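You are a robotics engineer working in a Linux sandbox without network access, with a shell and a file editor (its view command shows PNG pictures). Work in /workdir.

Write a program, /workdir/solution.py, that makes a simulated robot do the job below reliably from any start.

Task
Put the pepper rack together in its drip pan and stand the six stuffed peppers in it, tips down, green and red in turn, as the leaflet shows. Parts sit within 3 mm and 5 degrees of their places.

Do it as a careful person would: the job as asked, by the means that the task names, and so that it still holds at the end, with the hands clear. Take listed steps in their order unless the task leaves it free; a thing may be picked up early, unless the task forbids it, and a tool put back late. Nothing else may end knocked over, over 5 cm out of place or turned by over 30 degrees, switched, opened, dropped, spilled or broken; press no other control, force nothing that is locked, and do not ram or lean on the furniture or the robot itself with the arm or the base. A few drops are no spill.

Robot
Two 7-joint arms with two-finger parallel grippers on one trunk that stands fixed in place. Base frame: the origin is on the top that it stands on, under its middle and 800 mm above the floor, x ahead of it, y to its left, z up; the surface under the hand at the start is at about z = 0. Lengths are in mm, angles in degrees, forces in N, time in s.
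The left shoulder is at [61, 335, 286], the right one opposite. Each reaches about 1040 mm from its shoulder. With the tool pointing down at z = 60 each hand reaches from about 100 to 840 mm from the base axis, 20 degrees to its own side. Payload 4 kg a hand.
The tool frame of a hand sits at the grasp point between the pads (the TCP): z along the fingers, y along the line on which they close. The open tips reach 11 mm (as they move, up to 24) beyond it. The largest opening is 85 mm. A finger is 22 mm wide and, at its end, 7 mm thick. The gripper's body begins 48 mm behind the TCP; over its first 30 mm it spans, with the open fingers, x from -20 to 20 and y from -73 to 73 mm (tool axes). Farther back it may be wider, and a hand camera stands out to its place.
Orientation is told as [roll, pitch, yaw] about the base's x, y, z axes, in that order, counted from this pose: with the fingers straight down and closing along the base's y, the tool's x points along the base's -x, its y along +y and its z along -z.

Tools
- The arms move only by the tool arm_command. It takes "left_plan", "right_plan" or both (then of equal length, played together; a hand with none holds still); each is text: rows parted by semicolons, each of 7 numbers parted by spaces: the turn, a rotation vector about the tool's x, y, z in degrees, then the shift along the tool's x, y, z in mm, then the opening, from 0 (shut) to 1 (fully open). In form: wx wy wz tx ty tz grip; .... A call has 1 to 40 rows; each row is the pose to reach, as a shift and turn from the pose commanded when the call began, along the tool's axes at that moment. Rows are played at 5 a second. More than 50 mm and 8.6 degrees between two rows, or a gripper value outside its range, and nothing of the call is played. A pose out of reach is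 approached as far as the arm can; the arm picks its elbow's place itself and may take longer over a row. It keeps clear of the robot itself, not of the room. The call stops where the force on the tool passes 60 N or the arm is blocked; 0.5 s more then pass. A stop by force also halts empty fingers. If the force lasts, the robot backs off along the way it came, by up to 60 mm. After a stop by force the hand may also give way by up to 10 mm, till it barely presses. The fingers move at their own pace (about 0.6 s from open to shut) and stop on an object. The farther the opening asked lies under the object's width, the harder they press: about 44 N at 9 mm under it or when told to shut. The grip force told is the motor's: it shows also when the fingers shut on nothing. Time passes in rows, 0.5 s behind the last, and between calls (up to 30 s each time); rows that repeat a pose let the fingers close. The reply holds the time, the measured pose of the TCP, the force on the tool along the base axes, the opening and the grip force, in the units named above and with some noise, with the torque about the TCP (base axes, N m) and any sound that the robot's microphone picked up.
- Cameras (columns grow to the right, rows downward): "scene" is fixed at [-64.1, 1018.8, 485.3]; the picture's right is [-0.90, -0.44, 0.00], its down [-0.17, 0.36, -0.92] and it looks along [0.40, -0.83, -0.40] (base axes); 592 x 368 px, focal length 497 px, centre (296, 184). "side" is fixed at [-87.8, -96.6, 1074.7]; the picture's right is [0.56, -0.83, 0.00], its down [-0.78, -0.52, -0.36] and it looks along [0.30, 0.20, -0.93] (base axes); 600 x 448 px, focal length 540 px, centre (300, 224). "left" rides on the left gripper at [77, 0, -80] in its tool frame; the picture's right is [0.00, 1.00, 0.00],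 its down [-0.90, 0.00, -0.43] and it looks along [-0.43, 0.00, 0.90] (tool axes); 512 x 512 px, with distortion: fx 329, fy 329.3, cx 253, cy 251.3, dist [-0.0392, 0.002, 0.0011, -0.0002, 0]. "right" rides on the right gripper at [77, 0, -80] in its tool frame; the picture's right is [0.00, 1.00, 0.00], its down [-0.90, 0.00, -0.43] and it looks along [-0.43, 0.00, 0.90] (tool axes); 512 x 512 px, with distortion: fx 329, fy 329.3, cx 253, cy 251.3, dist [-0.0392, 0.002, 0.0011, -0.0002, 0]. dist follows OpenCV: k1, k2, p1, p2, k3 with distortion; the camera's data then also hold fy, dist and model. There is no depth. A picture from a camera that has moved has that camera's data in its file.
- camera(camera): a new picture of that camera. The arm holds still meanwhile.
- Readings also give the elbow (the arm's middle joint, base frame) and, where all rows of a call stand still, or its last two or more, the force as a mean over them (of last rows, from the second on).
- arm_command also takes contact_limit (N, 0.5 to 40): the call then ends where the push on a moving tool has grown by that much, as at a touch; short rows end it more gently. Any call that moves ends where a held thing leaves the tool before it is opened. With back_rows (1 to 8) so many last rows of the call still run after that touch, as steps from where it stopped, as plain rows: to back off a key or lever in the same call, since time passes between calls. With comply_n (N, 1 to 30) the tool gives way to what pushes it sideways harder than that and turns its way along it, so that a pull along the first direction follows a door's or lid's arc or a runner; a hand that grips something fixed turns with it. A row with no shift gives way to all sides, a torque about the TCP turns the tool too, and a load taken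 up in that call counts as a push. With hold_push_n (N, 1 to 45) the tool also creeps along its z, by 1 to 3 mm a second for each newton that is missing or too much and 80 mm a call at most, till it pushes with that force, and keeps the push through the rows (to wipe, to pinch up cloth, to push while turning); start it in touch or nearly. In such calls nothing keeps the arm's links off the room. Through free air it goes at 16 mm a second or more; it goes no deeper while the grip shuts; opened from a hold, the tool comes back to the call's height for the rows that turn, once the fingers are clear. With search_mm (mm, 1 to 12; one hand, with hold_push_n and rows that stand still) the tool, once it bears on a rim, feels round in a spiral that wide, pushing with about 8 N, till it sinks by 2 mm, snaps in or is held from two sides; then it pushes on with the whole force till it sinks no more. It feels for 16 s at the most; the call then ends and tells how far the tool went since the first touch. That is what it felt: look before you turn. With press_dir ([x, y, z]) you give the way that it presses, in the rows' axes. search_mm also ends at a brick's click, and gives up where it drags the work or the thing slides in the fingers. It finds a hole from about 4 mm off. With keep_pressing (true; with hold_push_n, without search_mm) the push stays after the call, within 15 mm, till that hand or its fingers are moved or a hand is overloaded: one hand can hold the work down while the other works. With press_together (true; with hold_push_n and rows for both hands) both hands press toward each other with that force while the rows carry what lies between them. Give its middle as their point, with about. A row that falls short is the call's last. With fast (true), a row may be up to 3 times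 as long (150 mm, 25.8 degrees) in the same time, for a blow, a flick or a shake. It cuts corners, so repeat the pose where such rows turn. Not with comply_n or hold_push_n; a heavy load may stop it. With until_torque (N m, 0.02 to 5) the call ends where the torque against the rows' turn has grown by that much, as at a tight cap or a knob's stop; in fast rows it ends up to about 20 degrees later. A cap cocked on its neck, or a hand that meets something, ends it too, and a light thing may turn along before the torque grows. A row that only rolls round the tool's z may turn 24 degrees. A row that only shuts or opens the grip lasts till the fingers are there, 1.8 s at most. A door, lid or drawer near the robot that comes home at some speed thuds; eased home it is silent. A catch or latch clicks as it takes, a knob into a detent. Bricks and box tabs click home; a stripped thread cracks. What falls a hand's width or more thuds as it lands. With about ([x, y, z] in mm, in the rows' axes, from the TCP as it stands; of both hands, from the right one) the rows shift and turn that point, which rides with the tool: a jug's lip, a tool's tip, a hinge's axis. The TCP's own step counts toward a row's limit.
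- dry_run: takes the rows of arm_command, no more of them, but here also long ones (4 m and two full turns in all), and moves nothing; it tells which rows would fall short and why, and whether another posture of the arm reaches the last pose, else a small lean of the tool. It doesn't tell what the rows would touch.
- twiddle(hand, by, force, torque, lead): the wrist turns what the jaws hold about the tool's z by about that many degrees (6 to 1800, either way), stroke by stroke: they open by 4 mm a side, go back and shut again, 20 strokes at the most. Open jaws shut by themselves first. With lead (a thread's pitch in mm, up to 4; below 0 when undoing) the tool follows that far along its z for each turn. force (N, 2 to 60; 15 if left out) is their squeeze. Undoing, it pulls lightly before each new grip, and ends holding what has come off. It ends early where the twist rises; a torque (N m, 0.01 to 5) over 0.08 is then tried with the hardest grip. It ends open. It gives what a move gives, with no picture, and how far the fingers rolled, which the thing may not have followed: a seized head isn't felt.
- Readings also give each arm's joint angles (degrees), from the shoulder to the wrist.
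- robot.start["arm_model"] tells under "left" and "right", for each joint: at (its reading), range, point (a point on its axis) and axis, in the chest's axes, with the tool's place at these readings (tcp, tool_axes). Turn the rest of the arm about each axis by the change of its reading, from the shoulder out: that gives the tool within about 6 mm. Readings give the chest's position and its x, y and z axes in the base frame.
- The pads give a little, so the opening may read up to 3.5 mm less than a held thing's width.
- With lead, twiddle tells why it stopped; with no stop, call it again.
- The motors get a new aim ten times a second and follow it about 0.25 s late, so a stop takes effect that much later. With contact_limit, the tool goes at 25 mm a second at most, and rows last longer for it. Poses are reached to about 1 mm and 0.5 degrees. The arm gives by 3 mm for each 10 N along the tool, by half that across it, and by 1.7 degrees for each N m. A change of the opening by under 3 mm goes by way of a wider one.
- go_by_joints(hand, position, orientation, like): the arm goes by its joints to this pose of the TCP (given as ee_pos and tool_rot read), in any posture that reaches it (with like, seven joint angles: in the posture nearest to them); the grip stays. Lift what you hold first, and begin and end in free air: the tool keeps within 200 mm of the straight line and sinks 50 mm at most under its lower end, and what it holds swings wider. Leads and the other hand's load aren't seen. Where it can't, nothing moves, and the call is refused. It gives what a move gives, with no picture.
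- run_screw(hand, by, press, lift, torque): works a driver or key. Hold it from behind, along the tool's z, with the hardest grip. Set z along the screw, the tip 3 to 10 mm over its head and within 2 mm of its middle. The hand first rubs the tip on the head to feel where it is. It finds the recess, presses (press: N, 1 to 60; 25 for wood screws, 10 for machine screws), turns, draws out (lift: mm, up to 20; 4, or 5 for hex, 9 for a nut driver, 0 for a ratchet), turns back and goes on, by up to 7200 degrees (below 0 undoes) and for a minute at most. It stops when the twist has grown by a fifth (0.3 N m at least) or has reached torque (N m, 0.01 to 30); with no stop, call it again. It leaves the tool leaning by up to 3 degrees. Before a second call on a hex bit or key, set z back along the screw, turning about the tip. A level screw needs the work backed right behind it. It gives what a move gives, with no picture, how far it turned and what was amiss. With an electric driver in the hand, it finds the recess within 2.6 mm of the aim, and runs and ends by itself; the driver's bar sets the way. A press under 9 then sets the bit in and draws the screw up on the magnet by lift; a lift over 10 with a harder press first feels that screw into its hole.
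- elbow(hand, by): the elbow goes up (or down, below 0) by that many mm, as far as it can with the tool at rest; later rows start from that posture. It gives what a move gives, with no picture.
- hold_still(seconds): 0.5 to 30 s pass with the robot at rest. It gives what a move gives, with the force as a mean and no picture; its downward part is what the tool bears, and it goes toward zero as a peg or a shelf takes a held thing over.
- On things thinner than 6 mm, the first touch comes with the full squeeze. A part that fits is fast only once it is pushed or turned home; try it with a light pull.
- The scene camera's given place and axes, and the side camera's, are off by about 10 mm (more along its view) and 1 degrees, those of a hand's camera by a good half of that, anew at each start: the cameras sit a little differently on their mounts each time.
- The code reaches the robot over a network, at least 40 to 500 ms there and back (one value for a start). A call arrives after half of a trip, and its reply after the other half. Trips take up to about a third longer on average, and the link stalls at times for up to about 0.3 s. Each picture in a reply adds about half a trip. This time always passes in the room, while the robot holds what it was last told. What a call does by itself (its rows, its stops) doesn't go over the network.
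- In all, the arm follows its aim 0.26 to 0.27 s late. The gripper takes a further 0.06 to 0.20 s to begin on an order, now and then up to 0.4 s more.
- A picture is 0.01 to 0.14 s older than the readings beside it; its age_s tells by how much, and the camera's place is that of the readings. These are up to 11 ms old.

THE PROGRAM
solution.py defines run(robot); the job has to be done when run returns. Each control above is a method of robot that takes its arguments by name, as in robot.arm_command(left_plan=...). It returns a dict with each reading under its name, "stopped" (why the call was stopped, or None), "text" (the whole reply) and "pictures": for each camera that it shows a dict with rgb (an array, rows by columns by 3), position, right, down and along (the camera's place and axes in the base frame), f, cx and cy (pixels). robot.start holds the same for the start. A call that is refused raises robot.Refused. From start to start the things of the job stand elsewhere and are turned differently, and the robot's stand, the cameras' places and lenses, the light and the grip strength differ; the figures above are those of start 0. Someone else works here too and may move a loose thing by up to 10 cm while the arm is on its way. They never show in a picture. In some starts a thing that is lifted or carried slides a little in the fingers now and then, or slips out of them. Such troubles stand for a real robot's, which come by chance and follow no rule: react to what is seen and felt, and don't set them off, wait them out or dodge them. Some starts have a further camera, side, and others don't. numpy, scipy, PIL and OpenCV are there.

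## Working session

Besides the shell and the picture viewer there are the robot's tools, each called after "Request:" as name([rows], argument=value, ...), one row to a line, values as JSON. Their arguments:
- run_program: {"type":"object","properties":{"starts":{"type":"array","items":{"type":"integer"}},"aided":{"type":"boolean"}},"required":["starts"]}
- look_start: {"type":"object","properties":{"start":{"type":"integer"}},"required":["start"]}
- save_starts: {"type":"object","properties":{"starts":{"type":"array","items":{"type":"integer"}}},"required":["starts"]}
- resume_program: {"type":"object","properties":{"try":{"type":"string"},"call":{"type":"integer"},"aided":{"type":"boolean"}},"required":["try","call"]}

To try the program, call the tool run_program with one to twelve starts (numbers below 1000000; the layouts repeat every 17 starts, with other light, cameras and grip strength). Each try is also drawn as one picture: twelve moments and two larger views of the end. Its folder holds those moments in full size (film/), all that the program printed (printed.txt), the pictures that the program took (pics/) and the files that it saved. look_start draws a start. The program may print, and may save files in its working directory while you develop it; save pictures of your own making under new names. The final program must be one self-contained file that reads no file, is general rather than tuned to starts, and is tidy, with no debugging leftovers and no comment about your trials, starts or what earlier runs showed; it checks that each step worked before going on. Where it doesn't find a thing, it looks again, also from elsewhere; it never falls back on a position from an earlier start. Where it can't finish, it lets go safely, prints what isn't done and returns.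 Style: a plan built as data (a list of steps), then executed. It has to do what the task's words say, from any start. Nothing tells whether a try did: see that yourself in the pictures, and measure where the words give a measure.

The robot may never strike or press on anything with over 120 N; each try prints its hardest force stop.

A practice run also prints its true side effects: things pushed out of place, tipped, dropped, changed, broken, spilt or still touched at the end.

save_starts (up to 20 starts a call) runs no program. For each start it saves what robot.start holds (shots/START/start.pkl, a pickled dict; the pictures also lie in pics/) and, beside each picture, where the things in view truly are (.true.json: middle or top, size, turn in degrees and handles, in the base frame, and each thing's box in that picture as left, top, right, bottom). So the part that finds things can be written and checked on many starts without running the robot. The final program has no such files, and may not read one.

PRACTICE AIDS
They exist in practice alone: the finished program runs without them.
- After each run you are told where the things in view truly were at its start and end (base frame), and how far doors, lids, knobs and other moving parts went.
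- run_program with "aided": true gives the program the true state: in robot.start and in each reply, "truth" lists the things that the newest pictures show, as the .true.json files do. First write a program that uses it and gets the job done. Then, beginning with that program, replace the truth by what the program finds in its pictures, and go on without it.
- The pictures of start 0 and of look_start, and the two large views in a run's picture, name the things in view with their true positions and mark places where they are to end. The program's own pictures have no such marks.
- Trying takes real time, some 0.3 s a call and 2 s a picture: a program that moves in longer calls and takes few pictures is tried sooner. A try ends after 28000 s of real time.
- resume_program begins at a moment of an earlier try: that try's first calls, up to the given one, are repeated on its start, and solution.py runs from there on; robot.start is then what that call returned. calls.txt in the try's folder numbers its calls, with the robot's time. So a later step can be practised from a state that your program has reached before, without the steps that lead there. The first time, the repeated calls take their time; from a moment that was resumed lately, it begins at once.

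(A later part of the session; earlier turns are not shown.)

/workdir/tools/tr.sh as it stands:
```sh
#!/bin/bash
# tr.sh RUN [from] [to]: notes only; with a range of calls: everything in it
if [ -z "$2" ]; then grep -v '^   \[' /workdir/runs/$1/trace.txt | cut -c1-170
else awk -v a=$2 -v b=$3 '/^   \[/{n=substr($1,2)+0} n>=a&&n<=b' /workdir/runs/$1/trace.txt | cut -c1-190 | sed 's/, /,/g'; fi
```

Request:
run_program(starts=[41,54,55,56,57,58], aided=true)

```text
start 41: the program ran to its end; ended at 642 s after 250 calls; force stops 0; side effects: none; picture: runs/019_start41/film.png
truly, at the start (base frame, mm): drip pan middle [371.0, 71.0, 10.0], turned -5.0 degrees; rack leg middle [233.0, 453.0, 44.0], turned -85.0 degrees; rack leg middle [243.0, 354.0, 44.0], turned -85.0 degrees; holed rack plate middle [214.0, 202.0, 6.0], turned 175.0 degrees; green stuffed pepper middle [229.0, -208.0, 24.0], turned -73.0 degrees; red stuffed pepper middle [251.0, -280.0, 24.0], turned -73.0 degrees; green stuffed pepper middle [361.0, -247.0, 24.0], turned -73.0 degrees; red stuffed pepper middle [273.0, -352.0, 24.0], turned -73.0 degrees; green stuffed pepper middle [383.0, -319.0, 24.0], turned -73.0 degrees; red stuffed pepper middle [340.0, -175.0, 24.0], turned -73.0 degrees; pepper board middle [311.0, -265.0, 6.0], turned -73.0 degrees; leaflet middle [553.0, 436.0, 133.0], turned -90.0 degrees
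truly, at the end (base frame, mm): drip pan middle [371.0, 71.0, 10.0], turned -5.0 degrees; rack leg middle [245.0, 81.0, 40.0], turned 175.0 degrees; rack leg middle [496.0, 60.0, 40.0], turned -5.0 degrees; holed rack plate middle [370.0, 71.0, 56.0], turned 175.0 degrees; green stuffed pepper middle [316.0, 76.0, 66.0], turned 170.0 degrees; red stuffed pepper middle [352.0, 73.0, 66.0], turned -171.0 degrees; green stuffed pepper middle [388.0, 70.0, 66.0], turned 170.0 degrees; red stuffed pepper middle [280.0, 78.0, 66.0], turned -171.0 degrees; green stuffed pepper middle [460.0, 64.0, 66.0], turned 169.0 degrees; red stuffed pepper middle [424.0, 67.0, 66.0], turned -173.0 degrees; leaflet middle [553.0, 436.0, 133.0], turned -90.0 degrees; rack board middle [298.0, 409.0, 13.0], turned -85.0 degrees; pepper board middle [311.0, -265.0, 6.0], turned -73.0 degrees

start 54: the program ran to its end; ended at 475 s after 248 calls; force stops 0; side effects: none; picture: runs/019_start54/film.png
truly, at the start (base frame, mm): drip pan middle [289.0, 66.0, 10.0], turned -10.0 degrees; rack leg middle [236.0, 396.0, 44.0], turned -84.0 degrees; rack leg middle [247.0, 296.0, 44.0], turned -84.0 degrees; holed rack plate middle [350.0, 358.0, 22.0], turned -84.0 degrees; green stuffed pepper middle [259.0, -188.0, 24.0], turned -103.0 degrees; red stuffed pepper middle [242.0, -262.0, 24.0], turned -103.0 degrees; green stuffed pepper middle [355.0, -287.0, 24.0], turned -103.0 degrees; red stuffed pepper middle [226.0, -335.0, 24.0], turned -103.0 degrees; green stuffed pepper middle [338.0, -360.0, 24.0], turned -103.0 degrees; red stuffed pepper middle [371.0, -213.0, 24.0], turned -103.0 degrees; leaflet middle [551.0, 406.0, 133.0], turned -88.0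 degrees; pepper board middle [302.0, -278.0, 6.0], turned -103.0 degrees; rack board middle [301.0, 352.0, 13.0], turned -84.0 degrees
truly, at the end (base frame, mm): drip pan middle [289.0, 66.0, 10.0], turned -10.0 degrees; rack leg middle [165.0, 87.0, 40.0], turned 170.0 degrees; rack leg middle [413.0, 45.0, 40.0], turned -10.0 degrees; holed rack plate middle [289.0, 66.0, 56.0], turned -10.0 degrees; green stuffed pepper middle [236.0, 74.0, 66.0], turned 22.0 degrees; red stuffed pepper middle [271.0, 69.0, 66.0], turned -156.0 degrees; green stuffed pepper middle [377.0, 51.0, 66.0], turned -178.0 degrees; red stuffed pepper middle [200.0, 80.0, 66.0], turned 24.0 degrees; green stuffed pepper middle [307.0, 62.0, 66.0], turned -157.0 degrees; red stuffed pepper middle [342.0, 57.0, 66.0], turned 6.0 degrees; leaflet middle [551.0, 406.0, 133.0], turned -88.0 degrees; rack board middle [301.0, 353.0, 13.0], turned -84.0 degrees; pepper board middle [302.0, -278.0, 6.0], turned -103.0 degrees

start 55: the program ran to its end; ended at 620 s after 248 calls; force stops 0; side effects: none; picture: runs/019_start55/film.png
truly, at the start (base frame, mm): drip pan middle [431.0, 6.0, 10.0], turned 131.0 degrees; rack leg middle [293.0, 406.0, 44.0], turned -95.0 degrees; rack leg middle [284.0, 306.0, 44.0], turned -95.0 degrees; holed rack plate middle [320.0, 485.0, 10.0], turned 176.0 degrees; green stuffed pepper middle [334.0, -248.0, 24.0], turned -84.0 degrees; red stuffed pepper middle [341.0, -323.0, 24.0], turned -84.0 degrees; green stuffed pepper middle [456.0, -311.0, 24.0], turned -84.0 degrees; red stuffed pepper middle [349.0, -397.0, 24.0], turned -84.0 degrees; green stuffed pepper middle [463.0, -386.0, 24.0], turned -84.0 degrees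; red stuffed pepper middle [448.0, -237.0, 24.0], turned -84.0 degrees; pepper board middle [403.0, -320.0, 6.0], turned -84.0 degrees; leaflet middle [592.0, 390.0, 133.0], turned -90.0 degrees; rack board middle [348.0, 350.0, 13.0], turned -95.0 degrees
truly, at the end (base frame, mm): drip pan middle [431.0, 6.0, 10.0], turned 131.0 degrees; rack leg middle [348.0, 101.0, 40.0], turned 131.0 degrees; rack leg middle [514.0, -89.0, 40.0], turned -49.0 degrees; holed rack plate middle [431.0, 7.0, 56.0], turned 131.0 degrees; green stuffed pepper middle [395.0, 48.0, 66.0], turned 163.0 degrees; red stuffed pepper middle [418.0, 21.0, 66.0], turned 145.0 degrees; green stuffed pepper middle [489.0, -61.0, 66.0], turned 165.0 degrees; red stuffed pepper middle [371.0, 75.0, 66.0], turned 162.0 degrees; green stuffed pepper middle [442.0, -7.0, 66.0], turned 163.0 degrees; red stuffed pepper middle [467.0, -34.0, 66.0], turned 146.0 degrees; rack board middle [348.0, 350.0, 13.0], turned -95.0 degrees; pepper board middle [403.0, -319.0, 6.0], turned -84.0 degrees; leaflet middle [592.0, 390.0, 133.0], turned -90.0 degrees

start 56: the program ran to its end; ended at 489 s after 245 calls; force stops 0; side effects: none; picture: runs/019_start56/film.png
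truly, at the start (base frame, mm): drip pan middle [457.0, 79.0, 10.0], turned -179.0 degrees; rack leg middle [333.0, 445.0, 44.0], turned -102.0 degrees; rack leg middle [312.0, 347.0, 44.0], turned -102.0 degrees; holed rack plate middle [430.0, 373.0, 22.0], turned -102.0 degrees; green stuffed pepper middle [430.0, -124.0, 24.0], turned -120.0 degrees; red stuffed pepper middle [393.0, -189.0, 24.0], turned -120.0 degrees; green stuffed pepper middle [493.0, -246.0, 24.0], turned -120.0 degrees; red stuffed pepper middle [356.0, -254.0, 24.0], turned -120.0 degrees; green stuffed pepper middle [456.0, -311.0, 24.0], turned -120.0 degrees; red stuffed pepper middle [530.0, -181.0, 24.0], turned -120.0 degrees; pepper board middle [446.0, -222.0, 6.0], turned -120.0 degrees; rack board middle [381.0, 383.0, 13.0], turned -102.0 degrees
truly, at the end (base frame, mm): drip pan middle [457.0, 79.0, 10.0], turned -179.0 degrees; rack leg middle [332.0, 77.0, 40.0], turned -179.0 degrees; rack leg middle [583.0, 82.0, 40.0], turned 1.0 degrees; holed rack plate middle [457.0, 80.0, 56.0], turned -179.0 degrees; green stuffed pepper middle [510.0, 80.0, 66.0], turned 35.0 degrees; red stuffed pepper middle [474.0, 80.0, 66.0], turned 15.0 degrees; green stuffed pepper middle [367.0, 78.0, 66.0], turned 31.0 degrees; red stuffed pepper middle [547.0, 82.0, 66.0], turned -147.0 degrees; green stuffed pepper middle [439.0, 79.0, 66.0], turned -148.0 degrees; red stuffed pepper middle [403.0, 79.0, 66.0], turned 14.0 degrees; rack board middle [381.0, 383.0, 13.0], turned -102.0 degrees; leaflet middle [637.0, 485.0, 133.0], turned -89.0 degrees; pepper board middle [446.0, -221.0, 6.0], turned -120.0 degrees

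start 57: the program ran to its end; ended at 721 s after 352 calls; force stops 0; side effects: none; picture: runs/019_start57/film.png
truly, at the start (base frame, mm): drip pan middle [247.0, 102.0, 10.0], turned -138.0 degrees; rack leg middle [236.0, 523.0, 44.0], turned -88.0 degrees; rack leg middle [239.0, 423.0, 44.0], turned -88.0 degrees; holed rack plate middle [347.0, 477.0, 22.0], turned -88.0 degrees; green stuffed pepper middle [284.0, -143.0, 24.0], turned -100.0 degrees; red stuffed pepper middle [272.0, -217.0, 24.0], turned -100.0 degrees; green stuffed pepper middle [385.0, -236.0, 24.0], turned -100.0 degrees; red stuffed pepper middle [259.0, -291.0, 24.0], turned -100.0 degrees; green stuffed pepper middle [373.0, -310.0, 24.0], turned -100.0 degrees; red stuffed pepper middle [398.0, -162.0, 24.0], turned -100.0 degrees; pepper board middle [332.0, -231.0, 6.0], turned -100.0 degrees; leaflet middle [544.0, 465.0, 133.0], turned -89.0 degrees; rack board middle [298.0, 475.0, 13.0], turned -88.0 degrees
truly, at the end (base frame, mm): drip pan middle [247.0, 102.0, 10.0], turned -138.0 degrees; rack leg middle [340.0, 187.0, 40.0], turned 42.0 degrees; rack leg middle [154.0, 17.0, 40.0], turned -138.0 degrees; holed rack plate middle [247.0, 102.0, 56.0], turned -138.0 degrees; green stuffed pepper middle [234.0, 90.0, 66.0], turned 35.0 degrees; red stuffed pepper middle [260.0, 114.0, 66.0], turned 55.0 degrees; green stuffed pepper middle [181.0, 42.0, 66.0], turned 77.0 degrees; red stuffed pepper middle [312.0, 163.0, 66.0], turned -145.0 degrees; green stuffed pepper middle [288.0, 139.0, 66.0], turned -124.0 degrees; red stuffed pepper middle [208.0, 66.0, 66.0], turned -146.0 degrees; leaflet middle [544.0, 465.0, 133.0], turned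 -89.0 degrees; rack board middle [298.0, 475.0, 13.0], turned -88.0 degrees; pepper board middle [332.0, -230.0, 6.0], turned -100.0 degrees
stand leg 1 in its socket: the leg slipped out of the left hand
stand leg 1 in its socket: the leg slipped out of the left hand
stand leg 1 in its socket: the fingers did not get hold of the leg

start 58: the program ran to its end; ended at 617 s after 250 calls; force stops 0; side effects: none; picture: runs/019_start58/film.png
truly, at the start (base frame, mm): drip pan middle [371.0, 71.0, 10.0], turned -5.0 degrees; rack leg middle [233.0, 453.0, 44.0], turned -85.0 degrees; rack leg middle [243.0, 354.0, 44.0], turned -85.0 degrees; holed rack plate middle [214.0, 202.0, 6.0], turned 175.0 degrees; green stuffed pepper middle [229.0, -208.0, 24.0], turned -73.0 degrees; red stuffed pepper middle [251.0, -280.0, 24.0], turned -73.0 degrees; green stuffed pepper middle [361.0, -247.0, 24.0], turned -73.0 degrees; red stuffed pepper middle [273.0, -352.0, 24.0], turned -73.0 degrees; green stuffed pepper middle [383.0, -319.0, 24.0], turned -73.0 degrees; red stuffed pepper middle [340.0, -175.0, 24.0], turned -73.0 degrees; leaflet middle [553.0, 436.0, 133.0], turned -90.0 degrees; pepper board middle [311.0, -265.0, 6.0], turned -73.0 degrees; rack board middle [298.0, 409.0, 13.0], turned -85.0 degrees
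truly, at the end (base frame, mm): drip pan middle [371.0, 71.0, 10.0], turned -5.0 degrees; rack leg middle [245.0, 81.0, 40.0], turned 175.0 degrees; rack leg middle [497.0, 61.0, 40.0], turned -5.0 degrees; holed rack plate middle [371.0, 71.0, 56.0], turned 175.0 degrees; green stuffed pepper middle [316.0, 76.0, 66.0], turned -172.0 degrees; red stuffed pepper middle [280.0, 77.0, 66.0], turned -171.0 degrees; green stuffed pepper middle [388.0, 70.0, 66.0], turned -173.0 degrees; red stuffed pepper middle [352.0, 73.0, 66.0], turned -172.0 degrees; green stuffed pepper middle [460.0, 63.0, 66.0], turned 170.0 degrees; red stuffed pepper middle [423.0, 67.0, 66.0], turned -170.0 degrees; leaflet middle [553.0, 436.0, 133.0], turned -90.0 degrees; rack board middle [298.0, 409.0, 13.0], turned -85.0 degrees; pepper board middle [311.0, -265.0, 6.0], turned -73.0 degrees
```

View /workdir/runs/019_start57/film.png

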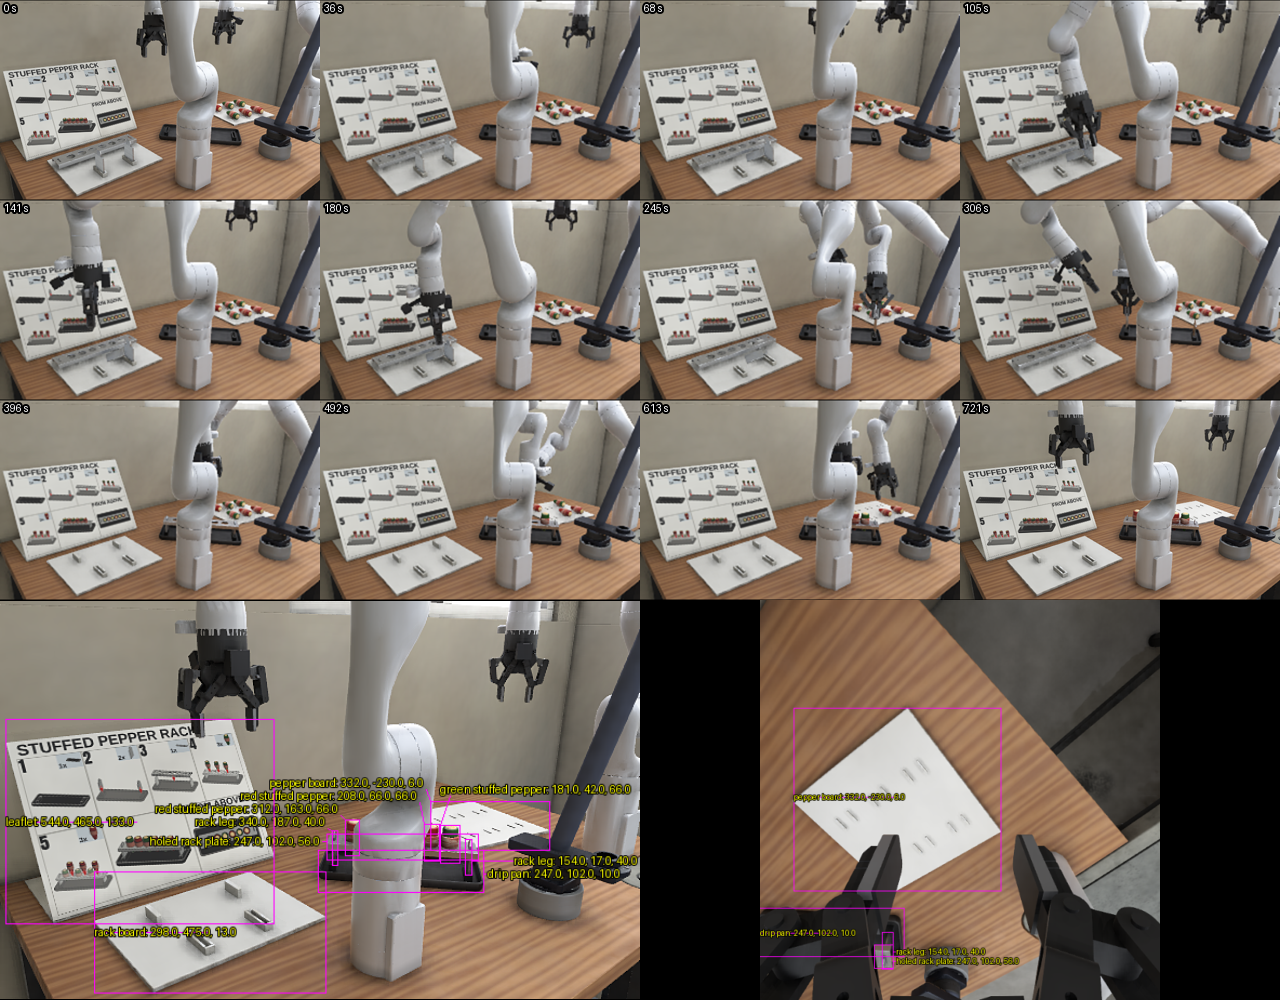

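```bash
cd /workdir; ls runs/019_start57 runs/019_start57/film; bash tools/tr.sh 019_start57 | head -120
```

```text
runs/019_start57:
calls.txt
film
film.png
fits.pkl
log.pkl
pics
printed.txt
solution.py
trace.txt

runs/019_start57/film:
00_0s.png
01_36s.png
02_68s.png
03_105s.png
04_141s.png
05_180s.png
06_245s.png
07_306s.png
08_396s.png
09_492s.png
10_613s.png
11_721s.png
== find the pan and the parts
found  plate (343.9,476.9,27.3|92.0 s0.8) 0.89/254 #5
found green pepper (287.5,-142.1,23.2|-100.5 s89.2) 0.78/69 #11
found green pepper (389.3,-236.1,23.8|-99.9 s89.7) 0.62/66 #12
found green pepper (376.5,-310.1,24.0|-99.5 s89.6) 0.57/69 #13
found red pepper (262.9,-290.9,24.1|-99.3 s89.4) 0.71/45 #14
found red pepper (402.0,-161.9,23.6|-100.4 s89.7) 0.70/66 #15
found red pepper (274.7,-216.2,23.4|-101.3 s89.2) 0.65/71 #16
holder True 0.84/19 #21
holder True 0.75/16 #22
== set the cameras true
found  plate (347.8,476.9,27.6|91.9 s0.2) 0.93/258 #30
found green pepper (390.0,-237.4,24.6|-99.7 s89.3) 0.89/65 #38
found green pepper (377.1,-311.3,24.4|-99.9 s89.7) 0.87/68 #39
found green pepper (289.2,-144.1,25.0|-99.6 s90.4) 0.93/68 #40
found red pepper (263.5,-291.7,24.5|-99.7 s90.4) 0.83/46 #41
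found red pepper (403.3,-163.5,24.7|-99.8 s89.4) 0.88/65 #42
found red pepper (276.8,-217.9,24.7|-99.5 s90.0) 0.86/71 #43
holder True 0.72/18 #48
holder True 0.69/16 #49
mounts [array([-0.1, -0.2, -0.1, -2.1,  1.3, -2.9]), array([-0.1, -0.2,  0.1,  1.1,  1. , -1.1])] (247.2,101.9,0.0|42.4 s0.0)
== stand leg 1 in its socket
confirm leg (236.2,522.6,8.0|1.9 s0.0) -> (236.3,523.3,8.0|2.1 s0.1) 1.00/34 #50
!! the leg slipped out of the left hand
found  plate (347.4,477.2,27.1|91.9 s0.6) 0.94/278 #54
found green pepper (391.6,-237.1,24.5|-99.1 s89.3) 0.84/37 #62
found green pepper (378.2,-310.9,24.4|-99.5 s89.8) 0.85/34 #63
found green pepper (289.8,-144.0,25.1|-99.4 s90.3) 0.89/63 #64
found red pepper (265.0,-291.5,24.6|-99.4 s89.9) 0.87/47 #65
found red pepper (277.4,-217.8,25.0|-99.2 s90.0) 0.87/67 #66
found red pepper (403.0,-163.1,24.9|-99.6 s89.6) 0.84/69 #67
holder False 0.19/21 #68
holder True 0.83/30 #69
found  leg (298.8,473.2,8.0|-24.3 s90.0) 0.73/71 #70
found  leg (337.4,-312.1,8.0|100.1 s90.0) 0.60/40 #71
found  leg (636.9,277.1,8.0|-89.3 s90.0) 0.59/39 #77
confirm pan (247.5,102.0,0.0|42.5 s0.0) -> (247.1,102.1,0.0|42.4 s0.0) 1.00/218 #78
measure plate (1.6,-1.5,0.1|0.0 s0.2) 0.07/340 #79
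measure leg (-0.0,0.2,0.4|0.0 s3.5) 0.25/32 #80
measure leg (0.0,-0.0,-0.0|0.0 s0.1) 0.24/29 #81
== stand leg 1 in its socket
locate leg (298.8,473.2,8.0|-24.3 s90.0) -> (299.8,470.9,11.6|-23.9 s77.9) 0.94/131 #87
settled (299.8,470.9,11.6|-23.9 s77.9)
confirm leg (239.3,423.1,8.0|2.0 s0.0) -> (239.2,423.7,8.0|2.3 s0.1) 0.97/37 #94
!! the leg slipped out of the left hand
found  plate (346.4,478.1,22.2|91.5 s1.6) 0.91/222 #98
found green pepper (378.0,-311.3,24.8|-99.6 s90.2) 0.89/63 #106
found green pepper (390.5,-237.3,24.8|-99.6 s90.2) 0.92/60 #107
found green pepper (289.3,-143.9,24.6|-99.6 s90.3) 0.92/49 #108
found red pepper (403.4,-163.4,24.7|-99.6 s90.2) 0.90/60 #109
found red pepper (264.4,-291.9,24.7|-99.4 s90.5) 0.93/58 #110
found red pepper (277.0,-218.0,24.8|-99.6 s90.5) 0.91/58 #111
holder False 0.50/20 #112
holder False 0.67/6 #113
found  leg (297.4,474.1,8.0|-26.7 s90.0) 0.68/37 #114
found  leg (186.8,523.3,8.0|93.9 s90.0) 0.65/37 #116
found  leg (341.9,330.1,8.0|176.6 s90.0) 0.55/38 #121
confirm pan (247.8,102.4,0.0|42.4 s0.0) -> (247.2,102.0,0.0|42.4 s0.0) 1.00/217 #122
measure plate (-0.5,0.2,1.0|-0.7 s0.2) 0.09/341 #123
measure leg (0.0,0.0,0.1|-0.0 s0.5) 0.24/29 #124
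measure leg (-0.0,-0.1,0.1|-0.0 s1.2) 0.28/32 #125
== stand leg 1 in its socket
locate leg (236.7,522.9,8.0|1.9 s0.0) -> (237.0,523.2,8.0|2.0 s1.9) 0.37/59 #126
locate leg (297.4,474.1,8.0|-26.7 s90.0) -> (298.9,470.5,9.7|-23.8 s75.7) 0.90/147 #132
settled (298.9,470.5,9.3|-23.8 s75.7)
locate leg (186.8,523.3,8.0|93.9 s90.0) -> (204.0,520.0,6.0|88.5 s94.8) 0.64/140 #143
locate leg (341.9,330.1,8.0|176.6 s90.0) -> (388.9,331.4,4.2|-178.0 s89.2) 0.68/101 #158
settled (388.9,331.4,8.6|-178.0 s89.2)
confirm leg (298.9,470.5,9.3|-23.8 s75.7) -> (298.9,470.6,9.3|-23.8 s75.7) 0.96/102 #163
!! the fingers did not get hold of the leg
found  plate (348.1,480.6,22.5|93.2 s1.1) 0.89/183 #167
found green pepper (390.8,-237.5,24.4|-99.6 s89.5) 0.83/65 #175
found green pepper (289.9,-144.2,24.3|-99.7 s89.9) 0.89/61 #176
found green pepper (378.1,-311.5,24.4|-99.4 s89.8) 0.83/69 #177
found red pepper (264.6,-292.2,24.5|-99.5 s90.1) 0.89/63 #178
found red pepper (277.2,-218.3,24.4|-99.8 s90.1) 0.92/65 #179
found red pepper (403.5,-163.5,24.3|-99.5 s89.6) 0.84/63 #180
holder False 1.00/2 #181
holder False 0.56/16 #182
found  leg (292.5,480.2,8.0|-24.8 s90.0) 0.65/34 #183
found  leg (294.5,-297.9,8.0|-97.7 s90.0) 0.53/81 #187
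found  leg (217.0,325.8,8.0|-178.9 s90.0) 0.53/64 #185
confirm pan (247.7,101.8,0.0|42.4 s0.0) -> (247.0,101.7,0.0|42.4 s0.0) 1.00/215 #191
measure plate (0.3,3.8,3.2|0.4 s0.1) 0.15/338 #192
measure leg (-0.0,0.2,0.4|0.0 s3.3) 0.25/32 #193
measure leg (-0.0,0.0,-0.0|0.0 s0.0) 0.24/29 #194
== stand leg 1 in its socket
locate leg (239.8,422.0,8.0|1.9 s0.0) -> (238.7,423.8,8.0|1.8 s0.4) 0.88/72 #195
locate leg (292.5,480.2,8.0|-24.8 s90.0) -> (291.4,477.0,9.0|-18.9 s75.7) 0.94/145 #196
settled (291.4,477.0,9.4|-18.9 s75.7)
confirm leg (238.7,423.8,8.0|1.8 s0.4) -> (238.7,423.7,8.0|2.1 s0.1) 0.91/44 #208
load leg [ 0.1 -0.4  0.  -0.5  0.1  1.5] 0.96/96 #209
confirm pan (247.0,101.7,0.0|42.4 s0.0) -> (247.1,101.8,0.0|42.3 s0.0) 1.00/197 #210
leg ends (0.3,-0.6,-1.1|180.0 s0.3)
confirm pan (247.1,101.8,0.0|42.3 s0.0) -> (247.1,101.9,0.0|42.4 s0.0) 1.00/202 #211
measure plate (-0.3,3.7,-0.4|-0.3 s0.2) 0.11/331 #212
measure leg (-0.2,0.1,0.1|0.0 s2.0) 1.00/29 #213
measure leg (-0.0,-0.1,0.1|0.0 s0.9) 0.25/32 #214
== stand leg 2 in its socket
confirm leg (291.4,477.0,9.4|-18.9 s75.7) -> (291.4,476.2,9.6|-18.7 s75.7) 0.80/106 #215
load leg [-0.8  3.3  0.2 -0.7  0.   2.2] 0.89/108 #216
load leg [ 0.1 -0.6  0.2  0.6  0.4  2.7] 0.97/71 #217
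confirm pan (247.1,101.9,0.0|42.4 s0.0) -> (247.5,102.0,0.0|42.5 s0.0) 1.00/94 #218
leg ends (0.1,-0.6,-1.1|0.0 s0.4)
confirm pan (247.5,102.0,0.0|42.5 s0.0) -> (247.2,101.6,0.0|42.4 s0.0) 1.00/193 #219
measure plate (-1.5,3.9,-8.0|0.2 s0.4) 0.13/329 #220
measure leg (-0.1,0.1,0.2|-0.0 s2.0) 1.00/31 #221
measure leg (0.2,-0.0,0.2|0.0 s0.1) 0.94/31 #222
== lay the plate over the tabs
locate plate (348.1,480.6,22.5|93.2 s1.1) -> (348.5,478.3,28.0|93.7 s0.2) 0.90/639 #238
confirm plate (348.5,478.3,28.0|93.7 s0.2) -> (348.9,478.7,27.7|93.6 s0.1) 0.96/197 #271
load plate [ 0.6  0.4  0.   0.5 -0.1 -0.5] 0.95/317 #272
confirm pan (247.2,101.6,0.0|42.4 s0.0) -> (247.1,102.1,0.0|42.3 s0.0) 1.00/92 #273
plate felt (-1.8,0.4,16.1|-0.2 s0.1)
worked in 1 [0.8 0.1 0.7]
load plate [-0.1  1.   0.  -0.1 -0.  -0. ] 0.97/365 #274
plate ends (0.9,-0.5,0.7|-0.0 s0.4)
plate centred (0.6,0.3,0.1|-0.1 s0.5)
confirm pan (247.2,101.6,0.0|42.4 s0.0) -> (247.2,101.9,0.0|42.4 s0.0) 1.00/177 #275
measure plate (0.2,0.2,0.1|-0.1 s0.2) 1.00/343 #276
```

```bash
cd /workdir; grep -n '!!' runs/019_start57/trace.txt; awk '/== stand leg 1/{f=1} f' runs/019_start57/trace.txt | grep -v '^found\|^holder\|^measure\|^confirm pan' | head -130 | cut -c1-200
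```

```text
47:!! the leg slipped out of the left hand
88:!! the leg slipped out of the left hand
146:!! the fingers did not get hold of the leg
== stand leg 1 in its socket
   [16] t49 left rows18 [239.2, 522.5, 135.0] [0.1, -16.0, -178.2] w 85.1 0.1 F [0.3, 0.5, -0.5]  
   [17] pic left
confirm leg (236.2,522.6,8.0|1.9 s0.0) -> (236.3,523.3,8.0|2.1 s0.1) 1.00/34 #50
   [18] t50 left rows3 [240.8, 523.7, 120.8] [0.1, -16.0, -177.8] w 85.1 0.0 F [-0.9, 0.3, -0.3]  
   [19] t52 left rows2 [240.8, 523.7, 120.8] [0.1, -16.0, -177.9] w 30.4 0.1 F [-0.4, 0.2, 0.2]  
   [20] t55 left rows12 feel [239.3, 523.7, 76.6] [0.1, -16.1, -177.9] w 30.4 0.0 F [-0.5, 0.2, 0.3]  
   [21] t56 left rows2 [239.3, 523.7, 76.6] [0.1, -16.1, -177.9] w 4.1 31.8 F [0.1, 0.8, 0.6]  
   [22] t58 left rows7 [238.8, 524.3, 136.2] [0.1, -16.1, -177.9] w 4.1 32.2 F [0.3, -0.8, -0.6]  
   [23] t60 left rows18 [343.6, 314.8, 113.4] [-2.2, -16.2, 160.1] w 0.0 29.2 F [-0.5, 0.1, 0.5] stopped in row 8 (left hand): the held thing left the tool; the commanded pose is now the measured one 
!! the leg slipped out of the left hand
   [24] t63 right rows7 [298.8, -237.0, 384.5] [0.2, 15.6, 149.9] w 85.2 0.0 F [0.3, 0.6, -0.4]  
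   [25] pic right
   [26] t65 left rows2 [343.8, 315.9, 113.9] [-2.1, -16.1, 160.2] w 85.2 0.0 F [0.1, 0.8, 0.1]  
   [27] t68 left rows12 [337.1, 91.8, 380.8] [0.0, 15.6, 120.6] w 85.2 0.1 F [0.1, -0.8, 0.7]  
   [28] pic left
   [29] t71 left rows12 [300.4, 429.2, 379.1] [-0.1, 15.4, 120.4] w 85.2 0.1 F [0.3, 0.3, -0.8]  
   [30] pic left
   [31] t84 left rows22 [265.7, 91.8, 223.8] [-0.1, 12.5, -32.4] w 85.2 0.0 F [0.4, 0.0, 0.4]  
   [32] pic left
== stand leg 1 in its socket
   [33] t89 left rows22 [292.1, 438.2, 154.4] [0.1, -1.5, 120.3] w 85.2 0.0 F [0.0, 0.4, -0.6]  
   [34] pic left
   [35] t93 left rows14 [297.2, 454.6, 153.9] [0.3, -1.7, -149.7] w 85.2 0.1 F [-0.2, -0.4, 0.1]  
   [36] pic left
locate leg (298.8,473.2,8.0|-24.3 s90.0) -> (299.8,470.9,11.6|-23.9 s77.9) 0.94/131 #87
settled (299.8,470.9,11.6|-23.9 s77.9)
   [37] t99 left rows7 [244.5, 424.0, 136.2] [-0.3, -22.9, -177.7] w 85.2 0.0 F [-0.8, -0.3, 0.8]  
   [38] pic left
confirm leg (239.3,423.1,8.0|2.0 s0.0) -> (239.2,423.7,8.0|2.3 s0.1) 0.97/37 #94
   [39] t100 left rows3 [245.0, 424.7, 120.7] [-0.3, -22.9, -177.6] w 85.2 0.2 F [0.2, -0.3, -0.7]  
   [40] t102 left rows2 [245.0, 424.8, 120.5] [0.0, -23.2, -177.7] w 30.1 0.1 F [0.2, 0.7, -0.9]  
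   [41] t105 left rows12 feel [245.6, 422.6, 76.9] [0.0, -23.2, -177.7] w 30.1 0.0 F [-0.8, -0.3, 0.0]  
   [42] t106 left rows2 [245.6, 423.0, 76.9] [0.2, -22.8, -177.8] w 4.0 31.8 F [0.3, 1.6, -0.2]  
   [43] t108 left rows7 [245.0, 424.1, 137.9] [0.4, -22.8, -177.8] w 0.2 28.9 F [1.1, -0.6, -0.6] stopped in row 7 (left hand): the held thing left the tool; the commanded pose is now the measured one
!! the leg slipped out of the left hand
   [44] t110 left rows2 [245.0, 424.1, 137.9] [0.4, -22.8, -177.8] w 30.1 0.1 F [0.1, -0.7, 0.4]  
   [45] t111 left rows3 [245.0, 423.8, 136.8] [0.4, -22.8, -177.8] w 30.1 0.1 F [0.3, -0.9, 0.3]  
   [46] t113 right rows7 [425.1, -343.4, 383.4] [0.0, 15.6, 119.7] w 85.2 0.1 F [-0.3, 0.5, 0.3]  
   [47] pic right
   [48] t115 left rows2 [245.0, 423.8, 136.8] [0.4, -22.8, -177.8] w 85.4 0.0 F [0.5, 0.4, 0.5]  
   [49] t119 left rows18 [448.5, -25.8, 379.5] [-0.1, 15.4, 150.1] w 85.4 0.1 F [-0.1, 0.6, -0.4]  
   [50] pic left
   [51] t122 left rows11 [420.7, 304.7, 381.2] [0.0, 15.4, -150.0] w 85.4 0.0 F [-1.8, -0.6, -0.2]  
   [52] pic left
   [53] t133 left rows11 [230.6, 115.6, 223.1] [0.0, 12.4, 147.1] w 85.4 0.0 F [0.3, -0.1, -0.3]  
   [54] pic left
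== stand leg 1 in its socket
   [55] t137 left rows14 [244.8, 516.5, 183.1] [-0.2, -1.7, 150.1] w 85.4 0.0 F [-0.5, 0.3, 0.5]  
   [56] pic left
   [57] t141 left rows14 [242.2, 531.3, 179.9] [0.0, -1.5, -120.0] w 85.4 0.2 F [-0.8, 0.0, 0.2]  
   [58] pic left
locate leg (236.7,522.9,8.0|1.9 s0.0) -> (237.0,523.2,8.0|2.0 s1.9) 0.37/59 #126
   [59] t147 left JOINTS [290.7, 458.7, 153.0] [-0.2, -1.7, -119.8] w 85.4 0.0 F [0.4, 0.7, 0.5]  
   [61] pic left
   [62] t152 left rows14 [293.5, 443.7, 152.2] [-0.2, -1.7, 150.1] w 85.4 0.0 F [-0.9, 0.2, 0.2]  
   [63] pic left
locate leg (297.4,474.1,8.0|-26.7 s90.0) -> (298.9,470.5,9.7|-23.8 s75.7) 0.90/147 #132
settled (298.9,470.5,9.3|-23.8 s75.7)
   [64] t157 left rows10 [224.0, 530.2, 151.5] [0.0, -1.6, -150.0] w 85.4 0.0 F [0.5, -0.2, -0.3]  
   [65] pic left
   [66] t161 left rows14 [196.9, 556.7, 148.3] [0.0, -11.6, -60.0] w 85.4 0.1 F [-0.4, 1.4, 1.1]  
   [67] pic left
locate leg (186.8,523.3,8.0|93.9 s90.0) -> (204.0,520.0,6.0|88.5 s94.8) 0.64/140 #143
   [68] t166 left rows9 [343.5, 369.0, 151.6] [0.0, -1.8, -89.8] w 85.4 0.1 F [0.4, -0.1, 0.4]  
   [69] pic left
   [70] t170 left rows14 [355.3, 357.0, 152.8] [-0.1, -1.6, -179.8] w 85.4 0.0 F [-0.3, 0.5, 0.4]  
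   [71] pic left
locate leg (341.9,330.1,8.0|176.6 s90.0) -> (388.9,331.4,4.2|-178.0 s89.2) 0.68/101 #158
settled (388.9,331.4,8.6|-178.0 s89.2)
   [72] t177 left rows11 [282.9, 434.9, 100.0] [-0.8, -4.4, -113.6] w 85.4 0.2 F [-0.1, 0.0, -0.2]  
   [73] pic left
confirm leg (298.9,470.5,9.3|-23.8 s75.7) -> (298.9,470.6,9.3|-23.8 s75.7) 0.96/102 #163
   [74] t178 left rows3 [283.8, 435.4, 86.3] [-0.8, -4.4, -113.7] w 85.4 0.0 F [0.0, 0.5, -0.4]  
   [75] t180 left rows2 [283.8, 435.4, 86.3] [-0.8, -4.4, -113.7] w 55.4 0.1 F [0.7, -0.9, 0.4]  
   [76] t183 left rows13 feel [284.6, 436.7, 42.6] [-0.7, -4.4, -113.6] w 55.4 0.4 F [-0.3, -0.3, 1.2] stopped in row 13 (left hand): the force on the tool changed by as much as was asked; the command
   [77] t184 left rows2 [287.5, 438.3, 45.8] [-0.5, -4.1, -113.7] w 31.4 3.2 F [2.8, 1.7, 8.3]  
!! the fingers did not get hold of the leg
   [78] t186 left rows2 [287.3, 438.1, 45.8] [-0.6, -4.1, -113.7] w 55.6 0.0 F [-0.3, 0.3, 0.2]  
   [79] t187 left rows5 [283.4, 435.5, 85.0] [-0.5, -4.1, -113.7] w 55.6 0.1 F [-0.3, -0.4, -0.2]  
   [80] t190 right rows6 [300.7, -372.9, 381.7] [0.0, 15.7, 89.7] w 85.2 0.1 F [0.0, -0.6, -0.1]  
   [81] pic right
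   [82] t191 left rows2 [282.9, 435.3, 84.9] [-0.7, -4.6, -113.7] w 85.3 0.0 F [-0.6, -1.0, -0.1]  
   [83] t196 left rows20 [321.1, -49.9, 381.6] [0.0, 15.5, 119.8] w 85.3 0.0 F [-0.6, 0.5, -1.0]  
   [84] pic left
   [85] t199 left rows10 [346.5, 251.6, 375.3] [-0.1, 5.6, 149.8] w 85.3 0.1 F [0.0, 0.3, 0.1]  
   [86] pic left
   [87] t208 left rows8 [236.1, 118.6, 222.4] [0.0, 12.4, 117.2] w 85.3 0.1 F [-0.8, -0.4, 0.1]  
   [88] pic left
== stand leg 1 in its socket
   [89] t211 left rows10 [271.5, 402.2, 174.5] [-0.2, -11.5, 149.9] w 85.3 0.1 F [-0.6, 0.4, -0.1]  
   [90] pic left
   [91] t215 left rows14 [257.0, 453.1, 176.6] [0.1, -11.5, -120.2] w 85.3 0.0 F [0.9, 0.6, -0.8]  
   [92] pic left
locate leg (239.8,422.0,8.0|1.9 s0.0) -> (238.7,423.8,8.0|1.8 s0.4) 0.88/72 #195
   [93] t217 left rows4 [285.8, 463.8, 151.7] [-0.2, -1.8, -120.2] w 85.3 0.0 F [0.7, 0.4, 0.3]  
   [94] pic left
   [95] t221 left rows14 [290.5, 449.7, 153.3] [-0.2, -1.6, 149.9] w 85.3 0.0 F [0.3, 0.6, -0.1]  
   [96] pic left
locate leg (292.5,480.2,8.0|-24.8 s90.0) -> (291.4,477.0,9.0|-18.9 s75.7) 0.94/145 #196
settled (291.4,477.0,9.4|-18.9 s75.7)
   [97] t227 left rows8 [245.7, 424.8, 135.8] [0.4, -29.8, -178.6] w 85.3 0.1 F [1.1, -0.4, -0.1]  
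   [98] pic left
confirm leg (238.7,423.8,8.0|1.8 s0.4) -> (238.7,423.7,8.0|2.1 s0.1) 0.91/44 #208
   [99] t228 left rows3 [246.5, 424.9, 121.2] [0.4, -29.8, -178.1] w 85.3 0.0 F [0.1, -0.4, 0.3]  
   [100] t230 left rows2 [247.5, 424.4, 121.1] [0.1, -30.0, -178.0] w 29.6 0.1 F [0.3, 0.3, -0.4]  
   [101] t232 left rows12 feel [247.0, 424.1, 76.6] [0.1, -30.1, -178.0] w 29.6 0.0 F [0.2, 0.3, -0.3]  
   [102] t234 left rows2 [247.0, 424.1, 76.6] [0.1, -30.0, -178.0] w 4.2 32.0 F [0.4, -0.3, -0.3]  
   [103] t236 left rows7 [244.7, 423.3, 135.9] [0.1, -30.0, -178.0] w 4.2 31.6 F [-0.7, -0.2, -0.7]  
   [104] t240 left rows15 [157.7, 9.8, 102.0] [0.3, -30.1, 132.4] w 4.2 32.5 F [0.3, 0.3, -0.5]  
   [105] t245 right rows21 [276.8, 52.6, 198.9] [-0.1, -34.4, -162.6] w 85.2 0.2 F [1.0, 0.5, 0.8]  
   [106] pic right
   [107] pic left
load leg [ 0.1 -0.4  0.  -0.5  0.1  1.5] 0.96/96 #209
   [108] t246 left rows3 [159.2, 10.2, 99.0] [0.2, -29.6, 132.4] w 4.2 32.0 F [0.1, 0.0, -0.1]  
   [109] t247 left rows3 [160.2, 9.8, 93.8] [0.2, -29.6, 132.4] w 4.2 32.5 F [0.2, 0.1, -0.2]  
   [110] t250 left rows10 feel [160.9, 10.4, 72.6] [0.1, -29.9, 132.3] w 4.2 32.0 F [-1.8, 0.6, 5.8]  
leg ends (0.3,-0.6,-1.1|180.0 s0.3)
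   [111] t252 left rows2 [161.0, 10.5, 72.6] [0.2, -30.0, 132.3] w 30.0 0.1 F [-0.5, 0.9, -0.2]  
   [112] t253 left rows6 [162.1, 10.2, 131.3] [0.1, -29.5, 132.3] w 30.0 0.1 F [0.4, 0.7, -0.1]  
   [113] t255 left rows2 [162.0, 10.2, 131.2] [0.1, -29.5, 132.3] w 85.2 0.2 F [-0.1, 0.0, -0.3]  
   [114] t259 right rows15 [360.5, -401.7, 302.4] [0.1, 0.3, 134.8] w 85.2 0.1 F [0.3, -0.1, 0.0]  
   [115] t262 left rows8 [230.8, 109.2, 221.8] [-0.1, 12.7, 147.1] w 85.2 0.0 F [-0.1, -0.1, 0.7]  
   [116] pic left
== stand leg 2 in its socket
   [117] t267 left rows16 [282.4, 450.1, 91.9] [0.3, -14.3, -109.1] w 85.2 0.1 F [0.4, -0.2, -0.3]  
   [118] pic left
confirm leg (291.4,477.0,9.4|-18.9 s75.7) -> (291.4,476.2,9.6|-18.7 s75.7) 0.80/106 #215
   [119] t268 left rows3 [283.0, 447.8, 76.0] [-0.1, -14.2, -108.7] w 85.2 0.1 F [-0.5, 0.2, -1.3]  
   [120] t270 left rows2 [283.0, 447.8, 75.9] [-0.1, -14.2, -108.7] w 55.1 0.1 F [-1.3, -1.1, -0.3]  
```

```bash
cd /workdir; cat runs/019_start57/printed.txt; tail -5 runs/019_start57/calls.txt; for r in 41 54 55 56 58; do echo == $r; bash tools/tr.sh 019_start$r | grep -E 'pepper (ends|centred)|worked|slides|^load|!!' | cut -c1-90 | head -40; done | head -120
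```

```text
stand leg 1 in its socket: the leg slipped out of the left hand
stand leg 1 in its socket: the leg slipped out of the left hand
stand leg 1 in its socket: the fingers did not get hold of the leg
348 711.4 s arm_command
349 714.1 s arm_command
350 714.2 s camera
351 717.3 s arm_command
352 720.8 s arm_command
== 41
load leg [-0.1 -0.1 -0.1 -1.1  0.1  0.4] 0.95/56 #51
load leg [ 0.  -0.2  0.1  0.9  0.1  1. ] 0.97/95 #58
load plate [-0.3 -0.3  0.3 -0.5  0.1  0.6] 0.91/365 #113
load plate [ 0.3  0.2 -0.   0.2 -0.1 -0.6] 0.86/346 #115
load pepper [-0.   0.9  0.   1.4  0.2 -1.3] 0.82/96 #125
load pepper [ 0.3 -0.9 -0.   1.6  0.2 -3.9] 0.98/95 #126
pepper ends (1.4,0.3,0.8|-19.6 s0.3)
pepper centred (-0.3,-0.7,0.9|-19.6 s0.3)
load pepper [ 0.  -1.6  0.4  1.   0.1 -0.3] 0.86/87 #137
slides 0.73/89 #138 0.97/92 #151
load pepper [ 0.1 -0.6 -0.   1.3  0.2 -5.2] 0.97/92 #151
pepper ends (-0.5,0.0,1.3|-20.1 s0.3)
pepper centred (-0.5,0.0,1.3|-20.1 s0.3)
load pepper [ 0.3 -0.4  0.7  1.9 -0.1  2.9] 0.91/77 #167
load pepper [ 0.3  0.2 -0.   1.   0.2 -0.7] 0.96/90 #168
pepper ends (0.1,-0.3,0.7|-20.0 s0.1)
pepper centred (0.1,-0.3,0.7|-20.0 s0.1)
load pepper [-0.2 -0.2  0.1  0.5  0.2 -0.1] 0.99/92 #179
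load pepper [ 0.7 -0.2 -0.1  1.2  0.2 -1.3] 0.94/90 #180
pepper ends (0.8,-0.1,0.3|0.3 s0.1)
pepper centred (-0.4,-0.3,0.3|0.3 s0.1)
load pepper [0.2 0.2 0.6 1.  0.1 1.2] 0.94/77 #191
load pepper [ 0.9  0.1  0.   0.6  0.2 -0.2] 0.98/93 #192
pepper ends (0.2,-0.5,0.4|-0.0 s0.3)
pepper centred (0.2,-0.5,0.4|-0.0 s0.3)
load pepper [ 0.2  0.1  0.5  0.1  0.2 -0.6] 0.84/67 #203
load pepper [ 0.6  0.1 -0.   0.8  0.2 -3. ] 0.96/94 #204
pepper ends (0.5,-0.4,0.3|-0.0 s0.1)
pepper centred (0.5,-0.4,0.3|-0.0 s0.1)
== 54
load leg [ 0.3  2.9 -0.5 -1.2 -0.1  2.9] 0.89/57 #51
load leg [ 0.1 -0.6  0.2  1.2 -0.4  0.6] 0.91/101 #58
load plate [ 0.2  0.2  0.1 -0.  -0.3 -0.1] 0.93/257 #65
load plate [ 0.2 -0.1 -0.1 -0.1  0.   0.3] 0.94/309 #67
load pepper [ 0.   0.9  0.3  0.7  0.1 -0.2] 0.92/89 #77
load pepper [ 0.8  0.   0.   0.6 -0.2 -0.5] 0.94/105 #78
pepper ends (0.1,-0.6,0.7|-0.2 s0.2)
pepper centred (0.1,-0.6,0.7|-0.2 s0.2)
load pepper [ 0.1 -0.1  0.4 -0.4  0.1 -0.6] 0.91/90 #89
load pepper [-0.1  0.1 -0.   0.6 -0.3 -0.5] 0.99/101 #90
pepper ends (-0.7,0.4,1.0|19.8 s0.1)
pepper centred (-0.6,0.4,1.1|19.8 s0.1)
load pepper [-0.  -0.6 -0.1  0.6  0.3 -0.8] 0.97/78 #101
load pepper [ 0.1 -0.4 -0.   0.2 -0.3 -1. ] 0.99/101 #102
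pepper ends (0.3,0.8,1.4|-159.8 s0.2)
pepper centred (-0.5,0.0,1.0|-159.8 s0.2)
load pepper [-0.  -0.6  0.2  0.9  0.3 -0.7] 0.94/94 #113
slides 0.67/99 #114 0.99/105 #119
load pepper [ 0.   0.7 -0.1  5.5 -0.3 -2.6] 0.99/105 #119
pepper ends (-0.6,-0.6,1.0|-179.8 s0.2)
pepper centred (0.0,-0.1,1.2|-179.8 s0.3)
load pepper [ 0.2 -0.1  0.5  0.1  0.1  0.2] 0.88/73 #143
load pepper [ 1.   0.2 -0.  -0.1 -0.1  0. ] 0.98/102 #144
pepper ends (-1.4,0.2,1.2|19.9 s0.2)
pepper centred (-0.1,-0.3,1.5|19.9 s0.2)
load pepper [-0.  -1.5  0.   0.5  0.1 -0.8] 0.96/57 #155
load pepper [ 0.  -0.5 -0.   0.1 -0.2 -0.2] 0.98/101 #156
pepper ends (1.0,0.2,0.7|-159.9 s0.2)
pepper centred (0.1,-0.2,0.4|-159.9 s0.2)
== 55
load leg [-0.1  0.4  0.3 -1.5 -0.4  1.4] 0.92/59 #51
load leg [-0.1 -0.6 -0.1  1.6 -0.3  4.7] 0.99/94 #58
load plate [-0.3  0.2 -0.2 -0.1 -0.2  0.2] 0.94/374 #113
load plate [ 0.  -0.1  0.   0.1 -0.  -0.1] 0.97/368 #115
load pepper [0.  0.7 0.6 2.  0.  1.3] 0.92/98 #125
load pepper [ 0.4  0.  -0.1  0.7 -0.2 -0.5] 0.99/92 #126
pepper ends (-0.0,0.3,1.4|20.1 s0.2)
pepper centred (-0.0,0.3,1.4|20.1 s0.2)
load pepper [-0.1  0.5  0.6 -0.2 -0.2  0.8] 0.92/103 #137
load pepper [ 0.  -0.1 -0.   0.2 -0.3 -0.3] 1.00/93 #138
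pepper ends (0.9,-0.1,1.1|20.1 s0.3)
pepper centred (-0.2,-0.1,1.1|20.1 s0.3)
load pepper [ 0.1 -0.   0.4  0.1 -0.3  0.5] 0.97/88 #149
load pepper [ 0.3 -0.5  0.   0.5 -0.2  0. ] 0.99/92 #150
pepper ends (0.4,-0.3,1.4|20.1 s0.1)
pepper centred (0.4,-0.3,1.4|20.1 s0.1)
load pepper [-0.1  0.1  0.1  0.6 -0.1  0.4] 0.96/99 #161
load pepper [ 0.  -2.1 -0.1  1.2 -0.3 -1.6] 0.96/91 #162
pepper ends (-0.7,-0.2,1.5|0.1 s0.2)
pepper centred (-0.7,-0.2,1.5|0.1 s0.2)
load pepper [ 0.  -0.3  0.3  0.2 -0.2  0.4] 0.91/86 #173
load pepper [ 0.2 -1.7 -0.1  1.2 -0.3 -1.6] 0.96/93 #174
pepper ends (0.3,0.3,1.4|0.2 s0.2)
pepper centred (0.3,0.3,1.4|0.2 s0.2)
load pepper [ 0.1 -0.7  0.3 -0.2 -0.2  0.7] 0.94/88 #185
load pepper [ 0.1 -0.1  0.   0.5 -0.3  0.1] 0.97/92 #186
pepper ends (-0.9,0.5,1.4|19.8 s0.3)
pepper centred (0.0,-0.7,1.4|19.8 s0.3)
== 56
load leg [ 0.1 -0.8 -0.7 -0.6  0.5  4.2] 0.90/68 #51
load leg [ 0.2 -0.2 -0.1  0.2  0.2  1.8] 0.91/91 #58
load plate [-0.2  0.1  0.   0.5  0.3  0.6] 0.94/267 #65
worked in 1 [-0.5 -0.2  1.1]
load plate [ 0.   0.8 -0.   0.  -0.1 -0.1] 0.94/304 #67
load pepper [-0.  -0.5 -0.2 -0.3 -0.3 -0.7] 0.82/84 #77
load pepper [-0.2 -0.2  0.   1.4  0.1  0.1] 0.93/92 #78
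pepper ends (0.6,0.3,1.5|19.8 s0.3)
pepper centred (0.6,0.3,1.5|19.8 s0.3)
load pepper [-0.1  1.2  0.1  0.6 -0.3 -0.9] 0.89/82 #89
load pepper [ 1.6 -0.1 -0.   0.7  0.2 -1. ] 0.99/91 #90
pepper ends (1.1,0.4,1.4|-159.9 s0.3)
pepper centred (-0.4,0.3,1.5|-159.9 s0.3)
load pepper [-0.1 -0.3 -0.6 -0.9 -0.2  0. ] 0.94/83 #101
load pepper [-0.   1.4 -0.   1.   0.1 -3.2] 1.00/93 #102
pepper ends (-0.4,-0.2,1.3|19.9 s0.3)
pepper centred (-0.4,-0.2,1.3|19.9 s0.3)
load pepper [-0.   0.2 -0.6  0.7 -0.1 -1.3] 0.90/77 #113
load pepper [-1.3  0.2 -0.1  1.3 -0.  -0. ] 0.99/89 #114
pepper ends (-0.1,-0.1,0.7|-0.0 s0.2)
pepper centred (-0.1,-0.1,0.7|-0.0 s0.2)
load pepper [ 0.   0.  -0.8  0.1  0.  -1.2] 0.86/79 #125
load pepper [-1.   0.4 -0.   1.3 -0.  -0.3] 0.96/93 #126
pepper ends (0.0,-0.1,1.2|0.2 s0.1)
pepper centred (0.0,-0.1,1.2|0.2 s0.1)
load pepper [ 0.1 -0.9 -0.  -0.2 -0.4  0.5] 0.87/82 #137
load pepper [ 0.1 -0.4 -0.   0.4  0.   0.9] 0.94/90 #138
pepper ends (0.7,0.2,0.9|-159.9 s0.2)
pepper centred (0.7,0.2,0.9|-159.9 s0.2)
== 58
```

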